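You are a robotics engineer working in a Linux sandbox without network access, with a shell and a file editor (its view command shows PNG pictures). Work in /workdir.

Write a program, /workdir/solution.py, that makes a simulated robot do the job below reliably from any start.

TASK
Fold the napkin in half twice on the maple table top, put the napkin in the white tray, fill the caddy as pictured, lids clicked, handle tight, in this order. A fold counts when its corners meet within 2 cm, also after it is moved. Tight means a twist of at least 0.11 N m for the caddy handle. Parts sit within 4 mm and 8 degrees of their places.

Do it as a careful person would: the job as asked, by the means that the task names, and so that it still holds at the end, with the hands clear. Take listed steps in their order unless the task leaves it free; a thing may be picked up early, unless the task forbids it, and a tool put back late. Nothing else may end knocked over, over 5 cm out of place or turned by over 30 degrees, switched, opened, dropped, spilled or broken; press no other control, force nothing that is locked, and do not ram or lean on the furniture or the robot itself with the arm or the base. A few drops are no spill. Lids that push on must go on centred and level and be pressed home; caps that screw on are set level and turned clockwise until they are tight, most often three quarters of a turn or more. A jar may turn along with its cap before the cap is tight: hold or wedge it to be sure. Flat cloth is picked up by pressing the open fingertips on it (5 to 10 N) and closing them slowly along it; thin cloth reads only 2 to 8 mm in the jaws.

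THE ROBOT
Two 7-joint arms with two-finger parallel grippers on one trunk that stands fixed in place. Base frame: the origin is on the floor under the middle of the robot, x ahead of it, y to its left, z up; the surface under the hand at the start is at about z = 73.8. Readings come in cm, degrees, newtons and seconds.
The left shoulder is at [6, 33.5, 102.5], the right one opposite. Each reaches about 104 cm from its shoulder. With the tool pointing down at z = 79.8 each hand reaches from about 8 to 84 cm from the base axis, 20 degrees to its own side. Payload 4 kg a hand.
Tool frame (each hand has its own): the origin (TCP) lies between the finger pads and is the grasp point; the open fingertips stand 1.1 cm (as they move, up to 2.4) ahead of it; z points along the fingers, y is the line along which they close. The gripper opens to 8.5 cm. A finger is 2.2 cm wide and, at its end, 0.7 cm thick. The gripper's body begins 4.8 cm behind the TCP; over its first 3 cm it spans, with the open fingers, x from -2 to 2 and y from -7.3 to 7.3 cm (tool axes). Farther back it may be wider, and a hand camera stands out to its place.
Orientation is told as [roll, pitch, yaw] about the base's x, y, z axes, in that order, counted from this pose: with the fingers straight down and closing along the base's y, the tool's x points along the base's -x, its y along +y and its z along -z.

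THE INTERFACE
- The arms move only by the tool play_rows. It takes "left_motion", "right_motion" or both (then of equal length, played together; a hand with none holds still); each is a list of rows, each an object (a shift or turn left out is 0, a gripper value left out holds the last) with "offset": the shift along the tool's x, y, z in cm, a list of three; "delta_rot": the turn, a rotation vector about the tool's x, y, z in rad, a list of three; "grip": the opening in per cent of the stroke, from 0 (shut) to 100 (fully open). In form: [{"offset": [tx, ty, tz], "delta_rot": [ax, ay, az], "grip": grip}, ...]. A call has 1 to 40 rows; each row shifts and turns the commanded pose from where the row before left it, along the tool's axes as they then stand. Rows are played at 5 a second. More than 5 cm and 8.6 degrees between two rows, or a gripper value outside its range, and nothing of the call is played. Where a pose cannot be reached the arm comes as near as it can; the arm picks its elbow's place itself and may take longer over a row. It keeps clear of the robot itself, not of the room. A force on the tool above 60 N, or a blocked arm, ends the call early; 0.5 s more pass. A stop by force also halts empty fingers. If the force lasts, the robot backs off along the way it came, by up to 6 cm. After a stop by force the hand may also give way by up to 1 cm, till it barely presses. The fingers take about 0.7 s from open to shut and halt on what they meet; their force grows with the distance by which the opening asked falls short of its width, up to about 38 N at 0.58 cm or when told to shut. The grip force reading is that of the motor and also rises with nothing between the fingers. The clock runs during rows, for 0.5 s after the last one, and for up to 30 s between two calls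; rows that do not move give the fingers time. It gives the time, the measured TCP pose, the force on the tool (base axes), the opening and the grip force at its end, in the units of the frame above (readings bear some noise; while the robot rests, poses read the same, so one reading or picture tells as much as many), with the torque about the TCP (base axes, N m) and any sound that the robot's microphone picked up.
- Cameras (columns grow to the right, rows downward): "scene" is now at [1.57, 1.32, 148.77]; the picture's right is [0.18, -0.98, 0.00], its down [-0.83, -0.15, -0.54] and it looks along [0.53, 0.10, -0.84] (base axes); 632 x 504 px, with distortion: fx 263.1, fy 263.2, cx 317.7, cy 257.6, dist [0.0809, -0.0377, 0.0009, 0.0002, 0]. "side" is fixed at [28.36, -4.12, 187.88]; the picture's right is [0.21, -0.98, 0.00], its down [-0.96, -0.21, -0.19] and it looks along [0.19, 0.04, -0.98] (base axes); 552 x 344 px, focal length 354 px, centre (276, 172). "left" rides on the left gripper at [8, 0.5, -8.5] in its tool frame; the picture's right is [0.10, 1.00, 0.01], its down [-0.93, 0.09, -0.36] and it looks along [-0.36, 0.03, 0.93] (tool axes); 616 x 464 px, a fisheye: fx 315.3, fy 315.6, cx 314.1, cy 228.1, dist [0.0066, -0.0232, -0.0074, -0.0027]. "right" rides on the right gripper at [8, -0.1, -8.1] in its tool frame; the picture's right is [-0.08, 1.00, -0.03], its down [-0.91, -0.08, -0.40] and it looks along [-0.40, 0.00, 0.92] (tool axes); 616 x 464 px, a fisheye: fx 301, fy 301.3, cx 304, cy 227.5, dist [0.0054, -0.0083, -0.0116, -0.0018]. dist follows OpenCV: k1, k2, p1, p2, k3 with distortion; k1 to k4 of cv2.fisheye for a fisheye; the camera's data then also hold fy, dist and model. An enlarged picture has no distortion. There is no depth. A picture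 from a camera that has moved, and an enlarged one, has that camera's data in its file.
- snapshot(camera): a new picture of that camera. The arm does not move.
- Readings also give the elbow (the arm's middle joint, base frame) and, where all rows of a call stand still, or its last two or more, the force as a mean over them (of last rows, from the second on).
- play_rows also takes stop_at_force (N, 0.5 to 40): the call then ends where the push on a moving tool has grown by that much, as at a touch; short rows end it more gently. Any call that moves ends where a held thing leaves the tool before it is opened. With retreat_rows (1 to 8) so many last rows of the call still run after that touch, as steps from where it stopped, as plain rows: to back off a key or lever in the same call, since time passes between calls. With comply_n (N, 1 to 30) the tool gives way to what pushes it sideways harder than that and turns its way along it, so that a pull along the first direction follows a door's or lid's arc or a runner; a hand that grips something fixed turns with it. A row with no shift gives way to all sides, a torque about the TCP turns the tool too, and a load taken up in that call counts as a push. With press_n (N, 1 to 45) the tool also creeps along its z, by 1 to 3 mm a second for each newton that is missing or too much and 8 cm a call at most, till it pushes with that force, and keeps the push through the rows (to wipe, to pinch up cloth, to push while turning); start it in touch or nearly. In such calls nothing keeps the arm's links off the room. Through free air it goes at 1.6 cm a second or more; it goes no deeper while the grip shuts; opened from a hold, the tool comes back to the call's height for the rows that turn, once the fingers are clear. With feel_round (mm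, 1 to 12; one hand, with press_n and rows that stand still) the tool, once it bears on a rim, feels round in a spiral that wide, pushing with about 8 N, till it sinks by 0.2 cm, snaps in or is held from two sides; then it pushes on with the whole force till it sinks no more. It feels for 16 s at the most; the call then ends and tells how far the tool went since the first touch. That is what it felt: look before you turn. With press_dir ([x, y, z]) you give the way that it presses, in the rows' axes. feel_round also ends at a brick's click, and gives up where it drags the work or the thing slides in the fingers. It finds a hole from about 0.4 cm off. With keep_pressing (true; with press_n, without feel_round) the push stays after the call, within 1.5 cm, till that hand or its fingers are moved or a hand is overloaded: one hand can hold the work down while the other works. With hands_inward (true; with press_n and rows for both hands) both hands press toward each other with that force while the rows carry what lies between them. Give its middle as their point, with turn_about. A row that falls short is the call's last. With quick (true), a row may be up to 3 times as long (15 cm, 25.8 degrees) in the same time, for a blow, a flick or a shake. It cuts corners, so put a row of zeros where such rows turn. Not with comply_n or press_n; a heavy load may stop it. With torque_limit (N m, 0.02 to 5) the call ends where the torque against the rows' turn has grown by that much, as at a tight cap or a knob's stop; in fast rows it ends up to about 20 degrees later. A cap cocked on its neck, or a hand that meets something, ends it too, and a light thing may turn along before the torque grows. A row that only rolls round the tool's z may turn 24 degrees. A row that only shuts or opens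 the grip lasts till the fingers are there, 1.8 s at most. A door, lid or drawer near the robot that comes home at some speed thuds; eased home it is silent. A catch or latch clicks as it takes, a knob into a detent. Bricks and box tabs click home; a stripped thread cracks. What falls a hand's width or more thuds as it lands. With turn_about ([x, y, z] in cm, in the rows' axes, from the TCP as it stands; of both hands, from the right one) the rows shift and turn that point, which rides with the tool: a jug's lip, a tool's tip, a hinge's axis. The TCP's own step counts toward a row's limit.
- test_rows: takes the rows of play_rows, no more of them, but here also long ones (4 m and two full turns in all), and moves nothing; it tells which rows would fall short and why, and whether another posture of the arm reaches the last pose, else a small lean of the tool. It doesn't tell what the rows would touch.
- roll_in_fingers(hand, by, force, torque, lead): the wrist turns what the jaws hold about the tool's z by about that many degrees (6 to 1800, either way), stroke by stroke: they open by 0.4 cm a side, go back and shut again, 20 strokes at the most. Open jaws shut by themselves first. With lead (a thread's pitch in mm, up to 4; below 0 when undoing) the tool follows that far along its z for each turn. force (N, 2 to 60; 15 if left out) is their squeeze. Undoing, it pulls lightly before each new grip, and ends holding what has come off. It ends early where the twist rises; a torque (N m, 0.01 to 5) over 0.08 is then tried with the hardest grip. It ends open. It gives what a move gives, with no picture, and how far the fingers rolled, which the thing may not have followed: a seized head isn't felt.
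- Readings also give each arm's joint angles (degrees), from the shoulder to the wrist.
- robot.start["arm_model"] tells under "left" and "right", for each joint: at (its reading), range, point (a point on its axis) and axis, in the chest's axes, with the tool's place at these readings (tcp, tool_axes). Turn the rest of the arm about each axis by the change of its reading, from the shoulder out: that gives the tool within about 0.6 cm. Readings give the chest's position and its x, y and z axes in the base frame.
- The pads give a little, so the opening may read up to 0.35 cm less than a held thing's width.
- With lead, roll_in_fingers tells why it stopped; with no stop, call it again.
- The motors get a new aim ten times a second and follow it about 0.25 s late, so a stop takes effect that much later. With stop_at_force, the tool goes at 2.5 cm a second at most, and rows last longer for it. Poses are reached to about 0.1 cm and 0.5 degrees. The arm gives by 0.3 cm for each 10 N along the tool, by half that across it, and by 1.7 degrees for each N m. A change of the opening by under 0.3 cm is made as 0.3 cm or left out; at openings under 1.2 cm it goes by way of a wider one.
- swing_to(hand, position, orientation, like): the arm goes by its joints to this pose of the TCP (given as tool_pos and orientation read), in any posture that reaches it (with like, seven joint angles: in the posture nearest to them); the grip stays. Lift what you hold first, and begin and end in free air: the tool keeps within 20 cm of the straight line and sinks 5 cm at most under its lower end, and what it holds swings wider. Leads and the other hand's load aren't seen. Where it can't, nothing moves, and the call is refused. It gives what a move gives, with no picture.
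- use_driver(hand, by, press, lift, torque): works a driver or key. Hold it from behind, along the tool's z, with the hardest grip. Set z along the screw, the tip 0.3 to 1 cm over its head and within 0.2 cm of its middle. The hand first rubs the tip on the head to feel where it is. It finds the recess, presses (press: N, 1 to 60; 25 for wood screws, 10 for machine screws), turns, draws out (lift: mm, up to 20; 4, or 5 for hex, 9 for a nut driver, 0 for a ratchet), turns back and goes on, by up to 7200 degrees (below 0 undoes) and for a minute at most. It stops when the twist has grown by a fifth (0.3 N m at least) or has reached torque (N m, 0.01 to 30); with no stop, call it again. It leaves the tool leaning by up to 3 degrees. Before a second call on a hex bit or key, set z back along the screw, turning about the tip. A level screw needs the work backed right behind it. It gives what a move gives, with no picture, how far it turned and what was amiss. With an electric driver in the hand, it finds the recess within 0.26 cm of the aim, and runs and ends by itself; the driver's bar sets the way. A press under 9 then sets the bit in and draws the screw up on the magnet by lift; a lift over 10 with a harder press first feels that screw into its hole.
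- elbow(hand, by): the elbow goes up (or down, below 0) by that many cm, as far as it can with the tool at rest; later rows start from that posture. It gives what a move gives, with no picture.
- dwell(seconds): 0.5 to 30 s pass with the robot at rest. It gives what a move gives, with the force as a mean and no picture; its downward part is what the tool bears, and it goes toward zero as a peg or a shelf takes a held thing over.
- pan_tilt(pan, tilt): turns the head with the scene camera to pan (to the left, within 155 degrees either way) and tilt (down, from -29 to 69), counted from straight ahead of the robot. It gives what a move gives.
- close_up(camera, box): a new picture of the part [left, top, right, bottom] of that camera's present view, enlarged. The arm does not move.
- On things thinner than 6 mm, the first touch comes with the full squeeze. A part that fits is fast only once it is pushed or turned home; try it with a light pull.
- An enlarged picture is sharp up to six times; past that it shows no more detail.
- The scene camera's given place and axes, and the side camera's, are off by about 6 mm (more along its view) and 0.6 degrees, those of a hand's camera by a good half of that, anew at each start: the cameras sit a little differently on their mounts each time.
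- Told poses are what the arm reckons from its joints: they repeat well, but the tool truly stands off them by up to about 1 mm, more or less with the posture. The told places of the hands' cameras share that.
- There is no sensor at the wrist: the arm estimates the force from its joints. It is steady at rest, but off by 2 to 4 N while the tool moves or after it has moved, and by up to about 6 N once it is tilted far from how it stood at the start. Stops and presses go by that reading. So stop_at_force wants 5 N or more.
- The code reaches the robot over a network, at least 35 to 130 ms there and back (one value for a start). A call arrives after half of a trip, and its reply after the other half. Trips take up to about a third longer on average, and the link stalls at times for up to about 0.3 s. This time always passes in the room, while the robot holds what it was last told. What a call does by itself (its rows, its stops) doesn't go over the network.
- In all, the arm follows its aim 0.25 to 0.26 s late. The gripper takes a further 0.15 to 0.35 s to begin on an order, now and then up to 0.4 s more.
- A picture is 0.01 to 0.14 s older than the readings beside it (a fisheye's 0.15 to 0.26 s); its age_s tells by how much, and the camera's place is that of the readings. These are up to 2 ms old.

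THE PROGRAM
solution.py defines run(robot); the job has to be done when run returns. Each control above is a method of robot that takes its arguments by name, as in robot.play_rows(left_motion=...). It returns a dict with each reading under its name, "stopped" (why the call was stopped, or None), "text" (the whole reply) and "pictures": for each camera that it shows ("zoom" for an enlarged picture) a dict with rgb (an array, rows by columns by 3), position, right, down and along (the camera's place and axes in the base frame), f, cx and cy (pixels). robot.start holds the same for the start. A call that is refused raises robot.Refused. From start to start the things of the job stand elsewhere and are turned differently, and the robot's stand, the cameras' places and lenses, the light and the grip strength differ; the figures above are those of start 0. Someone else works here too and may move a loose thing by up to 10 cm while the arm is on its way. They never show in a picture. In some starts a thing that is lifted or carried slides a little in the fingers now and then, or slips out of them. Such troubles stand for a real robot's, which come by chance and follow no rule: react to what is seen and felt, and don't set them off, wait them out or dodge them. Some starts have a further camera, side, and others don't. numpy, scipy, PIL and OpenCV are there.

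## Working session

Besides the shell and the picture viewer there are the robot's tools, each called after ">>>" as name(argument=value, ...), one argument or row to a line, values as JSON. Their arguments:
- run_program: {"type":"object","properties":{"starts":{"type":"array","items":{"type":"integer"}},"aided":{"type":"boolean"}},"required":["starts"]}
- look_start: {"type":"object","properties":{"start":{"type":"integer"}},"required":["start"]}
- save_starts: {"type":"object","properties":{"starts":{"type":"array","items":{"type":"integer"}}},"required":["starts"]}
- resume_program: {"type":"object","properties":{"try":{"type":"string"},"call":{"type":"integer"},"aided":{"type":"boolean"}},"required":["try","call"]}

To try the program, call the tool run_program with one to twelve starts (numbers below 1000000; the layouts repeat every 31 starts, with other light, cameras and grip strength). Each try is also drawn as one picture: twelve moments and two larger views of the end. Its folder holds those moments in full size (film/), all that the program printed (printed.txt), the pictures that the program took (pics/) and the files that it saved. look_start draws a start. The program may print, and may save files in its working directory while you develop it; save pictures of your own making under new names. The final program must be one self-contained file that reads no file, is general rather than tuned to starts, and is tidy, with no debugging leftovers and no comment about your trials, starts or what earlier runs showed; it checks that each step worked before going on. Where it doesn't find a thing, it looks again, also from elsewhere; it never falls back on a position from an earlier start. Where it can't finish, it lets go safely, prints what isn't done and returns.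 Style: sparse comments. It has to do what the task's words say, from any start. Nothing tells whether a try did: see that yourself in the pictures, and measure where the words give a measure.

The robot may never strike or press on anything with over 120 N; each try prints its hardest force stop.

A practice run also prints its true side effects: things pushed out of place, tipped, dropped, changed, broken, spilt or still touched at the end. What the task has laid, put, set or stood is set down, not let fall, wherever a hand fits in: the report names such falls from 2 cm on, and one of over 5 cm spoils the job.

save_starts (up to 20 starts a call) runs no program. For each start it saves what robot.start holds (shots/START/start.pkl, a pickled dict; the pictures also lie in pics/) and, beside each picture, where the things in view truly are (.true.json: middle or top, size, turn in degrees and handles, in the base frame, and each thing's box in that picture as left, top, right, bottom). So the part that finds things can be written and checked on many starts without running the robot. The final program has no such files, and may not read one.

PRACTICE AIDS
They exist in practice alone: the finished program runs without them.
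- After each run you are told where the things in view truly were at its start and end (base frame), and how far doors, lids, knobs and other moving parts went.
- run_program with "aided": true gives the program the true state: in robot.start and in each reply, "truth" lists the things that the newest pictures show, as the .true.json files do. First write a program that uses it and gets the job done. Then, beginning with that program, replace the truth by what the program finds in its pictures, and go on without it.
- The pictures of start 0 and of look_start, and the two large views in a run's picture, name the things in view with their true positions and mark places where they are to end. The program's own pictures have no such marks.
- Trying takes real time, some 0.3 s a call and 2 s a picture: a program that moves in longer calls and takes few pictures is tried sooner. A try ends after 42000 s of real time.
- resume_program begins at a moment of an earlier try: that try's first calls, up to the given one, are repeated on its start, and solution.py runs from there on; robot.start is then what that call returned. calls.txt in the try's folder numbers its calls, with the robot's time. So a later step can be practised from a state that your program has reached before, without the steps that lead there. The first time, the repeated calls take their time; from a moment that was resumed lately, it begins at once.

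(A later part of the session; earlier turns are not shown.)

```bash
cd /workdir && cat src/g_caddy.py
```

```text
WELL_FLOOR, STUD_REST, LID_SEAT = 0.8, 3., 6.2
THREAD_PITCH, FREE_TURNS = 0.1, 5.2


class Assembly:
    """Builds the caddy: the handle, then the shakers, then their lids."""

    def __init__(self, picker):
        self.picker, self.site, self.bot, self.arm = picker, picker.site, picker.bot, picker.arm
        self.home = self.site.caddy

    def relocate_caddy(self, view):
        site = self.site
        top = site.level(CADDY_HEIGHT)
        caddy = (find_caddy(view, site.caddy.xy, 12, top, within(site.caddy.xy, 2))
                 or find_caddy(view, site.caddy.xy, 22, top, site.table.in_view))
        if not caddy:
            raise Trouble('the caddy is not in view')
        moved = norm(caddy.xy - site.caddy.xy) + abs(wrap(caddy.yaw - site.caddy.yaw)) / 12
        site.caddy = caddy
        return moved

    def bring(self, goal, skip):
        """Carry the held part over its goal in the caddy, look at both and give the pose that seats it."""
        picker = self.picker
        for _ in range(3):
            stances = picker.placings(goal(), skip=skip)
            best = int(np.argmin([stance.cost for stance in stances]))
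            aside = stances[best]._replace(pos=stances[best].pos - 3 * at(unit(stances[best].axes[:2, 0]), 0))
            view = picker.hover(aside, height=7.5)
            if picker.has_slid(view):
                raise Trouble(f'the {title(picker.name)} slid in the fingers')
            if self.relocate_caddy(view) < 1.5:
                return view, lambda mark: picker.placings(mark, [ALL_ROUND[best]], skip)[0]
        raise Trouble('the caddy keeps moving')

    def feel_in(self, stance):
        self.arm.play([{}] * 5, press_n=8, feel_round=3, press_dir=(self.arm.axes.T @ -UP).tolist())
        self.arm.move(at(self.arm.pos, stance.pos[2] - 0.4), speed=0.3, stop_at_force=6)
        return self.arm.pos[2] - stance.pos[2]

    def mount_handle(self):
        site, picker = self.site, self.picker
        picker.take(HANDLE, lambda part: picker.grips(HANDLE, part, [0])[0])

        def goal():
            return at(site.caddy.xy, site.level(STUD_REST + HANDLE_LENGTH))

        stance = self.bring(goal, ['caddy'])[1](goal())
        if picker.lower(stance, 2.2) > 0.25 and self.feel_in(stance) > 0.25:
            raise Trouble('the handle did not go on the stud')
        picker.name = None
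        site.fitted[HANDLE] = CADDY_HEIGHT + HANDLE_LENGTH

    def roll(self, angle, step=23., sink=0., **options):
        count = int(np.ceil(abs(angle) / step)) or 1
        row = {'delta_rot': [0, 0, np.radians(angle) / count], 'offset': [0, 0, sink / count]}
        return self.arm.play([row] * count, **options)

    def wound(self):
        """How far the wrist has rolled clockwise from its middle."""
        return self.arm.side * self.arm.joints[6]

    def regrip_knob(self, wound=-160.):
        """Open, roll the wrist back, and shut again round the knob where the picture shows the caddy."""
        arm, site = self.arm, self.site
        arm.grip(4.4)
        self.roll(wound - self.wound())
        self.relocate_caddy(self.bot.look(arm.name))
        arm.move(at(site.caddy.xy, site.level(11.2)), tool(yaw_and_lean(arm.axes)[0]))
        arm.grip(0)
        if arm.gap < 2.2:
            self.picker.let_go(4.6)
            raise Trouble('the fingers missed the knob')

    def twist_of(self, angle, step):
        self.roll(angle, step, press_n=6)
        return self.arm.reading('ft_torque')[2]

    def tighten(self):
        """Turn under a light press, which keeps the caddy from turning along; true once the twist is there."""
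        twists = [0.]
        while len(twists) < 15 and self.wound() < 105:
            twists.append(self.twist_of(24, 8))
            if twists[-1] > 0.15 and twists[-1] + twists[-2] > 0.36:
                twist = np.mean([self.twist_of(3, 1.5) for _ in range(10)])
                log('twists', np.array(twists), round(twist, 2))  # DEV
                if twist > 0.18:
                    return True
        return False

    def spin_on(self):
        """Run the handle down its thread in long strokes, as long as the caddy does not turn along."""
        left = 360 * FREE_TURNS
        for _ in range(9):
            before = self.site.caddy.yaw
            self.regrip_knob()
            if left < 20 or abs(wrap(self.site.caddy.yaw - before)) > 15:
                break
            angle = min(left, 155 - self.wound())
            self.arm.play([{'offset': [0, 0, 0.1]}])
            self.roll(angle, sink=THREAD_PITCH * angle / 360)
            left -= angle

    def return_to_knob(self):
        site, picker = self.site, self.picker
        for _ in range(3):
            view = picker.hover(picker.grips(HANDLE, site.caddy._replace(foot=STUD_REST), [0])[0], 4.6)
            if self.relocate_caddy(view) < 0.5:
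                break
        if not site.sight(view, HANDLE, site.caddy.xy, 1., STUD_REST - 0.3):
            del site.fitted[HANDLE]
            raise Trouble('the handle is off the stud')
        self.regrip_knob()

    def screw_handle(self):
        if HANDLE in self.site.fitted:
            self.return_to_knob()
        else:
            self.mount_handle()
            self.home = self.site.caddy
            self.spin_on()
        for _ in range(10):
            if self.tighten():
                return self.set_caddy_back()
            self.regrip_knob()
        self.picker.let_go(4.6)
        raise Trouble('the handle does not get tight')

    def set_caddy_back(self):
        """Where the caddy has turned along, lift it by its handle and set it down as it stood."""
        arm, site, home = self.arm, self.site, self.home
        self.regrip_knob(60.)
        if abs(wrap(site.caddy.yaw - home.yaw)) > 10 or norm(site.caddy.xy - home.xy) > 2:
            pos, R = at(home.xy, arm.pos[2]), turn(UP, home.yaw - site.caddy.yaw) @ arm.axes
            arm.shift(0.5 * UP, speed=0.3)
            arm.move(pos + 0.5 * UP, R, speed=0.6)
            arm.move(pos - 0.3 * UP, R, speed=0.2, stop_at_force=6)
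            site.caddy = home
        self.picker.let_go(4.6)

    def seat_shaker(self, colour):
        site, picker, name = self.site, self.picker, ('shaker', colour)
        picker.take(name, picker.chooser(name, Sighting(site.well(colour), 0., foot=WELL_FLOOR)))

        def goal():
            return at(site.well(colour), site.level(WELL_FLOOR + SHAKER_HEIGHT))

        stance = self.bring(goal, [])[1](goal())
        self.arm.move(at(stance.pos, self.arm.pos[2]), stance.axes)
        if picker.lower(stance, 3.) > 0.4 and self.feel_in(stance) > 0.4:
            raise Trouble(f'the {title(name)} did not go into its well')
        picker.check_hold()
        site.fitted[name] = WELL_FLOOR + SHAKER_HEIGHT
        picker.let_go()

    def set_lid(self, colour):
        site, picker, name, shaker = self.site, self.picker, ('lid', colour), ('shaker', colour)
        picker.take(name, picker.chooser(name, Sighting(site.well(colour), 0., foot=LID_SEAT), [shaker]))
        top = site.level(LID_SEAT + LID_HEIGHT)
        view, seat = self.bring(lambda: at(site.well(colour), top), [shaker])
        seen = site.sight(view, shaker, site.well(colour), 0.6, WELL_FLOOR)
        log('shaker off well', seen and seen.xy - site.well(colour)) if not seen or norm(seen.xy - site.well(colour)) > 0.2 else 0  # DEV
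        stance = seat(at(seen.xy if seen else site.well(colour), top))
        self.arm.move(at(stance.pos, self.arm.pos[2]), stance.axes)
        if picker.lower(stance, 2.2, 8) > 0.3 and self.feel_in(stance) > 0.3:
            raise Trouble(f'the {title(name)} does not sit on its shaker')
        picker.check_hold()
        site.fitted[name] = LID_SEAT + LID_HEIGHT
        picker.let_go(rise=2.6)

    def press_lid(self, colour):
        """Press on the lid with the shut fingertips, harder each time, until it clicks."""
        site, arm = self.site, self.arm
        arm.grip(0)
        R = arm.axes
        pos = at(site.well(colour), site.level(LID_SEAT + LID_HEIGHT)) - tip_reach(0) * R[:, 2]
        pos += R[:, 0] * np.clip(15 * R[2, 0], -1, 1)
        arm.move(pos + 0.4 * UP, R, speed=1.)
        heard = self.bot.clicks
        for force in (22, 34, 45):
            arm.play([{}] * 4, press_n=force, press_dir=(R.T @ -UP).tolist())
            log('press', force, arm.force, arm.gap, arm.pos - pos, self.bot.clicks) if force > 40 else 0  # DEV
            if self.bot.clicks > heard:
                break
        arm.move(pos + 6 * UP, R, speed=2.)
        return self.bot.clicks > heard

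    def close_shaker(self, colour):
        heard = self.bot.clicks
        self.set_lid(colour)
        if self.bot.clicks == heard and not self.press_lid(colour):
            raise Trouble(f'the {colour} lid did not click')

    def build(self):
        self.picker.persist(self.screw_handle, tries=8)
        for step in (self.seat_shaker, self.close_shaker):
            for colour in sorted(WELLS, key=lambda colour: -norm(self.site.well(colour) - self.arm.shoulder[:2])):
                self.picker.persist(step, colour)
```

```bash
cd /workdir && cat src/e_site.py
```

```text
ROUGH_TABLE_HEIGHT = 74.
STAND_FRONT = 17.
HANDLE, LYING_HANDLE = ('handle', 'wooden'), ('lying handle', 'wooden')
FINDERS = {'shaker': find_shakers, 'lid': find_lids}

Stance = collections.namedtuple('Stance', 'cost pos axes')

# A part's mark is the point on it that the pictures give; tipped is what a quarter turn makes of it.
Kind = collections.namedtuple('Kind', 'radius height length mark tipped')
KINDS = {'shaker': Kind(SHAKER_RADIUS, SHAKER_HEIGHT, 0, SHAKER_HEIGHT, None),
         'lid': Kind(LID_RADIUS, LID_HEIGHT, 0, LID_HEIGHT, None),
         'handle': Kind(HANDLE_RADIUS, HANDLE_LENGTH, 0, HANDLE_LENGTH, None),
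         'lying shaker': Kind(SHAKER_RADIUS, 2 * SHAKER_RADIUS, SHAKER_HEIGHT, SHAKER_RADIUS, 'shaker'),
         'lying lid': Kind(LID_RADIUS, 2 * LID_RADIUS, LID_HEIGHT, LID_RADIUS, 'lid'),
         'lying handle': Kind(HANDLE_RADIUS, 2 * HANDLE_RADIUS, HANDLE_LENGTH, HANDLE_RADIUS, 'handle'),
         'upturned lid': Kind(LID_RADIUS, LID_HEIGHT, 0, LID_HEIGHT, 'lying lid')}


def hand_balls(gap):
    """The hand as balls in the tool frame: x, y, z and radius."""
    reach, pad = tip_reach(gap), gap / 2
    finger = [(x, pad + 0.4 + 0.1 * z, reach - z, 0.45) for x in (-0.7, 0.7) for z in (0.45, 1.3, 2.2)]
    finger += [(0, pad + 0.8, reach - 3.4, 1.1), (0, pad + 1.5, reach - 5.2, 1.6), (0, 3.2 + pad / 2, -6.3, 2.)]
    half = np.array(finger + [(0, 1.6, -6.6, 2.)])
    body = [(0, 0, -12, 4.3), (0, 0, -18, 4.8), (0, 0, -24, 4.8), (0, 0, -30, 5.5), (-4.8, 0, -12.5, 2.2)]
    camera = [(8.6, 0, -9.7, 2.2), (6, 0, -12, 1.5), (5.5, 0, -18, 4.2), (5.8, 2.9, -16.3, 2.3), (5.8, -2.9, -16.3, 2.3)]
    return np.vstack([half, half * [1, -1, 1, 1], body, camera])


def part_posts(name, part):
    kind = KINDS[name[0]]
    end = max(0, kind.length / 2 - 1.2)
    return [(*(part.xy + s * way(part.yaw)), kind.radius + 0.3 * bool(s), part.foot + kind.height) for s in {-end, 0, end}]


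def tilted(yaws, tilts):
    """All these yaws with all these leans about the line along which the fingers close."""
    yaws, tilts = (np.ravel(v).astype(float) for v in np.meshgrid(yaws, tilts))
    return yaws, (way(yaws) * tilts).T


class Site:
    """What stands where on the table, and how the hands get about between it."""

    def __init__(self, bot):
        self.bot = bot
        self.ahead = bot.state['head pan, tilt'][0]
        self.table = self.caddy = self.tray = self.cloth = self.scene = self.arm = self.stood_at = None
        self.heap, self.refuted = [], []
        self.parts = {}
        self.fitted = {}

    def level(self, height):
        return self.table.z + height

    def well(self, colour):
        return self.caddy.xy + spun(WELLS[colour], self.caddy.yaw)

    def in_tray(self, xy, margin):
        return np.abs((xy - self.tray.xy) @ way(self.tray.yaw + np.array([0, 90]))).max(-1) < TRAY_HALF + margin

    def posts(self, skip=()):
        """Everything on the table as upright cylinders: x, y, radius and height."""
        posts = [post for name, part in self.parts.items() if name not in skip for post in part_posts(name, part)]
        posts += [(*(self.caddy.xy if name == HANDLE else self.well(name[1])), KINDS[name[0]].radius, top)
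                  for name, top in self.fitted.items() if name not in skip]
        if 'caddy' not in skip:
            posts += [(*(self.caddy.xy + spun(offset, self.caddy.yaw)), 1.7, CADDY_HEIGHT)
                      for offset in itertools.product(np.linspace(-5.1, 5.1, 5), repeat=2)]
        if 'tray' not in skip:
            rim = Outline.square(TRAY_HALF - 0.6, 0.3, 14).placed(self.tray.xy, self.tray.yaw)
            posts += [(p.real, p.imag, 0.8, TRAY_HEIGHT) for p in rim.points]
        if 'napkin' not in skip:
            posts += self.heap
        return np.reshape(posts, (-1, 4))

    def room(self, centres, radii, skip=()):
        """The distance from each ball to the nearest thing on the table."""
        heights = centres[..., 2] - self.table.z
        room = np.full(heights.shape, 30.)
        posts = self.posts(skip)
        flat = centres.reshape(-1, 3)[:, :2]
        posts = posts[np.all((posts[:, :2] > flat.min(0) - 10) & (posts[:, :2] < flat.max(0) + 10), axis=1)]
        for x, y, radius, top in posts:
            aside, above = np.hypot(centres[..., 0] - x, centres[..., 1] - y) - radius, heights - top
            room = np.minimum(room, np.hypot(np.maximum(aside, 0), np.maximum(above, 0))
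                              + np.minimum(np.maximum(aside, above), 0))
        for foot, yaw in self.table.boards:
            behind, across = ((centres[..., :2] - foot) @ way(yaw + a) for a in (0, 90))
            beyond = np.array([(BOARD_SLOPE * heights - behind - 0.5) * 0.89, behind - BOARD_FOOT,
                               np.abs(across) - BOARD_HALF - 0.5, heights - BOARD_HEIGHT])
            room = np.minimum(room, np.linalg.norm(np.maximum(beyond, 0), axis=0) + np.minimum(beyond.max(0), 0))
        return room - radii

    def room_at(self, xy, skip=()):
        return self.room(np.insert(np.asarray(xy, float), 2, self.table.z, axis=-1), 0., skip)

    def clearance(self, pos, axes, gap, skip=(), load=()):
        """The room that the hand and its load have at each of many poses."""
        balls = np.vstack([hand_balls(gap), *load])
        centres = pos[:, None] + np.einsum('nij,mj->nmi', axes, balls[:, :3])
        in_channel = np.clip(np.minimum(-self.table.local(centres)[..., 0], centres[..., 0] - STAND_FRONT), 0, None)
        over_table = np.hypot(np.maximum(centres[..., 2] - self.table.z, 0), in_channel) - balls[:, 3]
        over_table = np.where(balls[:, 2] < -4, over_table, 30)
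        return np.minimum(self.room(centres, balls[:, 3], skip), over_table).min(1)

    def stances(self, arm, point, depth, yaws, leans, gap, skip=(), best_lean=0.):
        """Poses that have the point this deep along the fingers, each with a cost for strain and lack of room."""
        axes = tool(yaws, leans)
        pos = point - axes[..., 2] * depth
        room = self.clearance(pos, axes, gap, skip)
        cost = (arm.strain(pos, axes, yaws) + 0.6 * np.linalg.norm(leans - best_lean, axis=1)
                + 80 * np.maximum(0, 0.5 - room) + 5 * np.maximum(0, 2 - room))
        return [Stance(*stance) for stance in zip(cost, pos, axes)]

    def stance(self, *arguments, **options):
        return min(self.stances(*arguments, **options), key=lambda stance: stance.cost)

    def route(self, arm, pos, R, gap=None, skip=(), load=()):
        """Poses that lead up, across and down to a pose; a longer way would also clear a shaker that has been moved."""
        widest, lowest = max(arm.gap, gap or 0), min(arm.pos[2], pos[2])
        if norm((pos - arm.pos)[:2]) > 6:
            balls = np.vstack([hand_balls(widest), *load])
            lowest = max(lowest, *(self.level(SHAKER_HEIGHT + 0.7) + (balls[:, 3] - balls[:, :3] @ axes[2]).max() for axes in (arm.axes, R)))
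        for z in lowest + np.arange(0, 42, 1.5):
            first = arm.within_reach(at(arm.pos, max(z, arm.pos[2])), arm.axes)
            last = arm.within_reach(at(pos, max(z, pos[2])), R)
            across = arm.detour(last, R, (first, arm.axes), 1.5)
            room = self.clearance(*map(np.array, zip(*across)), widest, skip, load)
            if room.min() > 1:
                break
        poses = arm.path(first) if norm(first - arm.pos) > 0.1 else []
        poses += poses[-1:] + arm.detour(last, R, (first, arm.axes), 3.5 if len(load) else 4.5)
        return poses + (poses[-1:] + arm.path(pos, R, start=poses[-1]) if norm(last - pos) > 0.1 else [])

    def travel(self, arm, pos, R, gap=None, skip=(), load=()):
        for _ in range(2):
            poses = self.route(arm, pos, R, gap, skip, load)
            stopped = arm.play(arm.rows(poses + poses[-1:] * 2, gap))
            if stopped and len(load):
                raise Trouble(stopped)
            if norm(arm.pos - pos) < 0.8 and angle_between(arm.axes, R) < 2.5:
                return
            blocked = norm(arm.force) > 9
            self.unwind(arm, pos, R)
            if blocked:
                break
        raise Trouble(f'the {arm.name} hand does not reach its place')

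    def unwind(self, arm, pos, R):
        """Take up a fresh posture high above a pose."""
        arm.move(arm.within_reach(at(arm.pos, max(arm.pos[2], self.level(30))), arm.axes))
        with contextlib.suppress(Trouble):
            arm.swing(arm.within_reach(at(pos, max(pos[2], self.level(34))), R), R)

    def parking(self, arm):
        bearing = arm.side * 38 + self.ahead * (1.5 if arm.side * self.ahead > 0 else 0.5)
        return at(arm.shoulder[:2] + 35 * way(bearing), ROUGH_TABLE_HEIGHT + 33), tool(bearing + 180)

    def park(self, *arms):
        """Take the hands out of the head camera's view."""
        motions = {}
        for arm in arms or self.bot.arms:
            pos, R = self.parking(arm)
            if norm(arm.pos - pos) > 2:
                motions[arm] = arm.rows(self.route(arm, pos, R) if self.tray else arm.path(pos, R))
        if motions:
            self.bot.play(motions)
        for arm in motions:
            if arm.joints[5] < 0 or arm.joints[1] < -10 or norm(arm.pos - self.parking(arm)[0]) > 5:
                self.unwind(arm, *self.parking(arm))

    def explore(self):
        """Find the table, the caddy and the tray, turning the head where they are not in view."""
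        straight = self.ahead
        for pan in (0, -30, 30, -60, 60):
            self.ahead = straight + pan
            self.park()
            self.bot.call('pan_tilt', pan=self.ahead, tilt=53)
            self.scene = view = self.bot.panorama()
            self.bot.whites['scene'] = view.white = white_of(view.rgb)
            self.table = Table(view, ROUGH_TABLE_HEIGHT)
            self.bot.wood = view.wood = self.table.wood
            if self.take_stock():
                self.arm = min(self.bot.arms, key=lambda arm: norm(self.caddy.xy - arm.shoulder[:2]) + 8 * arm.side)
                return
        raise Trouble('the caddy and the tray are not to be seen')

    def survey(self):
        self.park()
        self.scene = self.bot.panorama()
        self.take_stock()

    def take_stock(self):
        view, table = self.scene, self.table
        caddy = find_caddy(view, table.spot(28, 35), 42, self.level(CADDY_HEIGHT), table.in_view) or self.caddy
        tray = find_tray(view, table.spot(28, 70), 48, self.level(TRAY_HEIGHT), table.in_view) or self.tray
        if not (caddy and tray):
            return False
        self.caddy, self.tray = caddy, tray
        known, self.parts = self.parts, {}
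        for name, part in known.items():
            seen = name[0] not in FINDERS and part.score > 0.5 and self.sight(view, name, part.xy, 2., part.foot)
            if seen:
                self.parts[name] = part._replace(xy=seen.xy)
        self.add_sightings(view, table.spot(28, table.local(caddy.xy)[1] + 10), 42)
        self.cloth = Cloth(self, view, table.spot(24, table.local(tray.xy)[1] - 18), 44)
        self.heap = self.cloth.posts()
        return True

    def look_at_tray(self):
        view = self.bot.zoom('scene', at(self.tray.xy, self.table.z), 26)
        self.tray = find_tray(view, self.tray.xy, 28, self.level(TRAY_HEIGHT), self.table.in_view) or self.tray

    def look_at_cloth(self, middle, radius=22):
        self.cloth = Cloth(self, self.bot.zoom('scene', at(middle, self.table.z), radius), middle, radius + 8)
        self.heap = self.cloth.posts()
        if self.cloth.area < 20:
            raise Trouble('the napkin is not to be seen')

    def sight(self, view, name, middle, radius, foot=0., allowed=None):
        """Where a picture shows this part round about a place, or None."""
        (kind, colour), allowed = name, allowed or within(middle, radius)
        z = self.level(foot + KINDS[kind].mark)
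        if name == HANDLE:
            seen = find_upright_handle(view, middle, radius, z)
        elif kind == 'lying shaker':
            seen = find_lying_shaker(view, middle, radius, z, allowed, colour)
        elif KINDS[kind].length:
            seen = find_lying(view, middle, radius, z, allowed, LID_PROFILE if colour in HUES else HANDLE_PROFILE, colour)
        else:
            found = FINDERS[kind.split()[-1]](view, middle, radius + 4, z, allowed)
            seen = next((part for part in found if hue_gap(part.shade, colour) < 40), None)
        return seen and seen._replace(foot=foot)

    def state_of(self, name):
        """The name under which a part is known, whichever way up it is, or None."""
        return next((other for other in (*self.parts, *self.fitted)
                     if other[1] == name[1] and other[0].split()[-1] == name[0].split()[-1]), None)

    def add_sightings(self, view, middle, half):
        """Note the parts in a picture that are not yet known."""
        for kind, find in FINDERS.items():
            seen = by_colour(find(view, middle, half, self.level(KINDS[kind].mark), self.unclaimed))
            self.parts.update({(kind, colour): part for colour, part in seen.items() if not self.state_of((kind, colour))})
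        self.add_fallen(view, HANDLE, middle, half)

    def add_fallen(self, view, name, middle, half):
        """Look for a missing part on its side, also on top of the caddy."""
        if self.state_of(name):
            return
        lying = (f'lying {name[0].split()[-1]}', name[1])
        seen = [(lying, self.sight(view, lying, middle, half, 0., self.off_tray))]
        if name[1] in HUES or self.stood_at is not None:
            seen.append((lying, self.sight(view, lying, self.caddy.xy, CADDY_HALF, CADDY_HEIGHT, self.on_caddy)))
        if name[1] not in HUES and self.stood_at is not None:
            seen.append((HANDLE, self.sight(view, HANDLE, self.stood_at, 12)))
        name, part = max(seen, key=lambda pair: pair[1].score if pair[1] else 0)
        if part:
            self.parts[name] = part

    def unclaimed(self, view, xy, z):
        """Which places on a level are in view and do not show a thing that is known already."""
        free = self.table.in_view(view, xy, z)
        claims = [(self.caddy.xy, CADDY_HALF, CADDY_HEIGHT), (self.tray.xy, TRAY_HALF, TRAY_HEIGHT)]
        claims += [(part.xy, 1.7, height) for name, part in self.parts.items() if name != LYING_HANDLE
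                   for height in np.arange(KINDS[name[0]].height, 0, -1.4)]
        claims += [(self.well(name[1]), 1.7, height) for name, top in self.fitted.items() if name != HANDLE
                   for height in (top, top - 2)]
        for middle, radius, height in claims:
            seen_at = view.eye[:2] + (middle - view.eye[:2]) * (view.eye[2] - z) / (view.eye[2] - self.level(height))
            free &= np.linalg.norm(xy - seen_at, axis=-1) > radius
        return free & (self.table.local(xy)[..., 1] < self.table.local(self.tray.xy)[1] + 5)

    def unrefuted(self, xy):
        return np.all([np.linalg.norm(xy - spot, axis=-1) > 2.5 for spot in self.refuted], axis=0)

    def off_tray(self, view, xy, z):
        """A strip of wood between the tray and the napkin can look like the handle."""
        return self.unclaimed(view, xy, z) & ~self.in_tray(xy, 4.) & self.unrefuted(xy)

    def on_caddy(self, view, xy, z):
        return within(self.caddy.xy, CADDY_HALF + 1)(view, xy, z) & self.unrefuted(xy)

    def bareness(self, spots, radius):
        """The share of bare wood round each spot."""
        photo = Photo(self.scene, self.caddy.xy, 45, self.table.z, 0.25)
        return photo.read(photo.mean(np.abs(photo.tint - self.table.wood) < 0.16, radius), spots)

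    def feel_table(self):
        """Find the table's height by touching a bare spot beside the caddy."""
        arm, table = self.arm, self.table
        spots = Plan(self.caddy.xy, 30, 1.5).xy
        bare = self.bareness(spots, 4.5)
        room = np.minimum(self.room_at(spots), table.local(spots).min(2))
        worth = (60 * bare + 3 * np.minimum(room, 7) - 0.1 * np.linalg.norm(spots - table.spot(16, 36), axis=2)
                 - np.maximum(0, np.abs(np.linalg.norm(spots - arm.shoulder[:2], axis=2) - 50) - 16))
        spot = spots[np.unravel_index(worth.argmax(), worth.shape)]
        _, pos, R = self.stance(arm, at(spot, table.z), tip_reach(0), *tilted(range(0, 360, 15), [0]), 0)
        self.travel(arm, pos + 9 * UP, R, 0)
        arm.move(pos + 4 * UP, R)
        if not arm.move(pos - 4 * UP, R, speed=0.4, stop_at_force=6):
            raise Trouble('the table top was not felt')
        table.z = arm.tip[2]
        arm.shift(5 * UP)

    def landmarks(self, view):
        """Where a picture shows the rings and the round parts."""
        marks, top = {}, self.level(CADDY_HEIGHT)
        caddy = find_caddy(view, self.caddy.xy, 12, top, within(self.caddy.xy, 3))
        for colour in WELLS if caddy else ():
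            xy, _, share = snap(view, RING, caddy.xy + spun(WELLS[colour], caddy.yaw), 0, top, 0.2, turns=False)
            marks['ring', colour] = at(xy, top), share
        for name, part in self.parts.items():
            top = self.level(KINDS[name[0]].mark)
            if name[0] in FINDERS and view.sees(at(part.xy, top), 40):
                for seen in FINDERS[name[0]](view, part.xy, 6, top, within(part.xy, 2.5))[:1]:
                    marks[name] = at(seen.xy, top), seen.score
        return {name: view.project(point) for name, (point, share) in marks.items() if share > 0.7}

    def calibrate(self):
        """Look at the caddy from several sides and find how the cameras truly sit on their mounts."""
        arm, bot = self.arm, self.bot
        crowd = np.mean([self.caddy.xy] + [part.xy for part in self.parts.values()], axis=0)
        shots = [(0, self.scene, self.landmarks(self.scene))]
        for roll, height, share in ((-100, 20, 0.6), (-40, 11, 0.), (20, 22, 1.), (100, 13, 0.2)):
            point = at(self.caddy.xy + share * (crowd - self.caddy.xy), self.level(height))
            outward = arm.bearing(point)
            yaws, tilts = np.meshgrid(outward + 180 + roll + np.array([-15, 0, 15]), np.arange(0, 31, 5))
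            _, pos, R = self.stance(arm, point, 0, yaws.ravel(), np.outer(tilts, way(outward)), STROKE)
            self.travel(arm, pos, R, STROKE)
            view = bot.look(arm.name)
            if len(shots) == 1:
                bot.whites[arm.name] = view.white = self.cast_of(view)
            shots.append((1, view, self.landmarks(view)))
        errors = adjust_mounts(shots, self.caddy, self.parts, self.table.z)
        bot.errors['scene'], bot.errors[arm.name] = errors
        self.scene = self.scene.remounted(errors[0], self.scene.axes)
        self.table = Table(self.scene, self.table.z)
        self.take_stock()

    def cast_of(self, view):
        """A camera's colour cast, from how it shows the bare wood."""
        photo = Photo(self.scene, view.eye, 14, self.table.z, 0.5)
        rgb = view.sample(photo.points(self.table.z))
        shades = tint(rgb[(np.abs(photo.tint - self.table.wood) < 0.1) & (rgb.max(2) < 250) & (rgb.max(2) > 70)])
        return np.median(shades.real) + 1j * np.median(shades.imag) - self.table.wood if len(shades) else 0j


def adjust_mounts(shots, caddy, parts, table):
    """The mounting errors of the head's and the hand's camera that make all pictures agree."""
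    names = [name for name in parts if name[0] in FINDERS]

    def misses(guess):
        places = {('ring', colour): at(guess[12:14] + spun(well, guess[14]), table + CADDY_HEIGHT)
                  for colour, well in WELLS.items()}
        places.update({name: at(xy, table + KINDS[name[0]].mark) for name, xy in zip(names, guess[15:].reshape(-1, 2))})
        result = [guess[:12] / np.repeat([0.7, 0.6, 0.4, 0.35], 3)]
        for camera, view, marks in shots:
            view = view.remounted(guess[6 * camera:6 * camera + 6], view.axes)
            result += [(view.project(places[name]) - pixel) / 0.6 for name, pixel in marks.items()]
        return np.concatenate(result)

    guess = np.concatenate([np.zeros(12), caddy.xy, [caddy.yaw]] + [parts[name].xy for name in names])
    for loss in ('soft_l1', 'cauchy'):
        guess = optimize.least_squares(misses, guess, loss=loss, f_scale=2.5).x
    log('calib', guess[:12], 'rms', np.sqrt(np.mean(misses(guess)[12:] ** 2)) * 0.6, [len(s[2]) for s in shots])  # DEV
    return guess[:6], guess[6:12]
```

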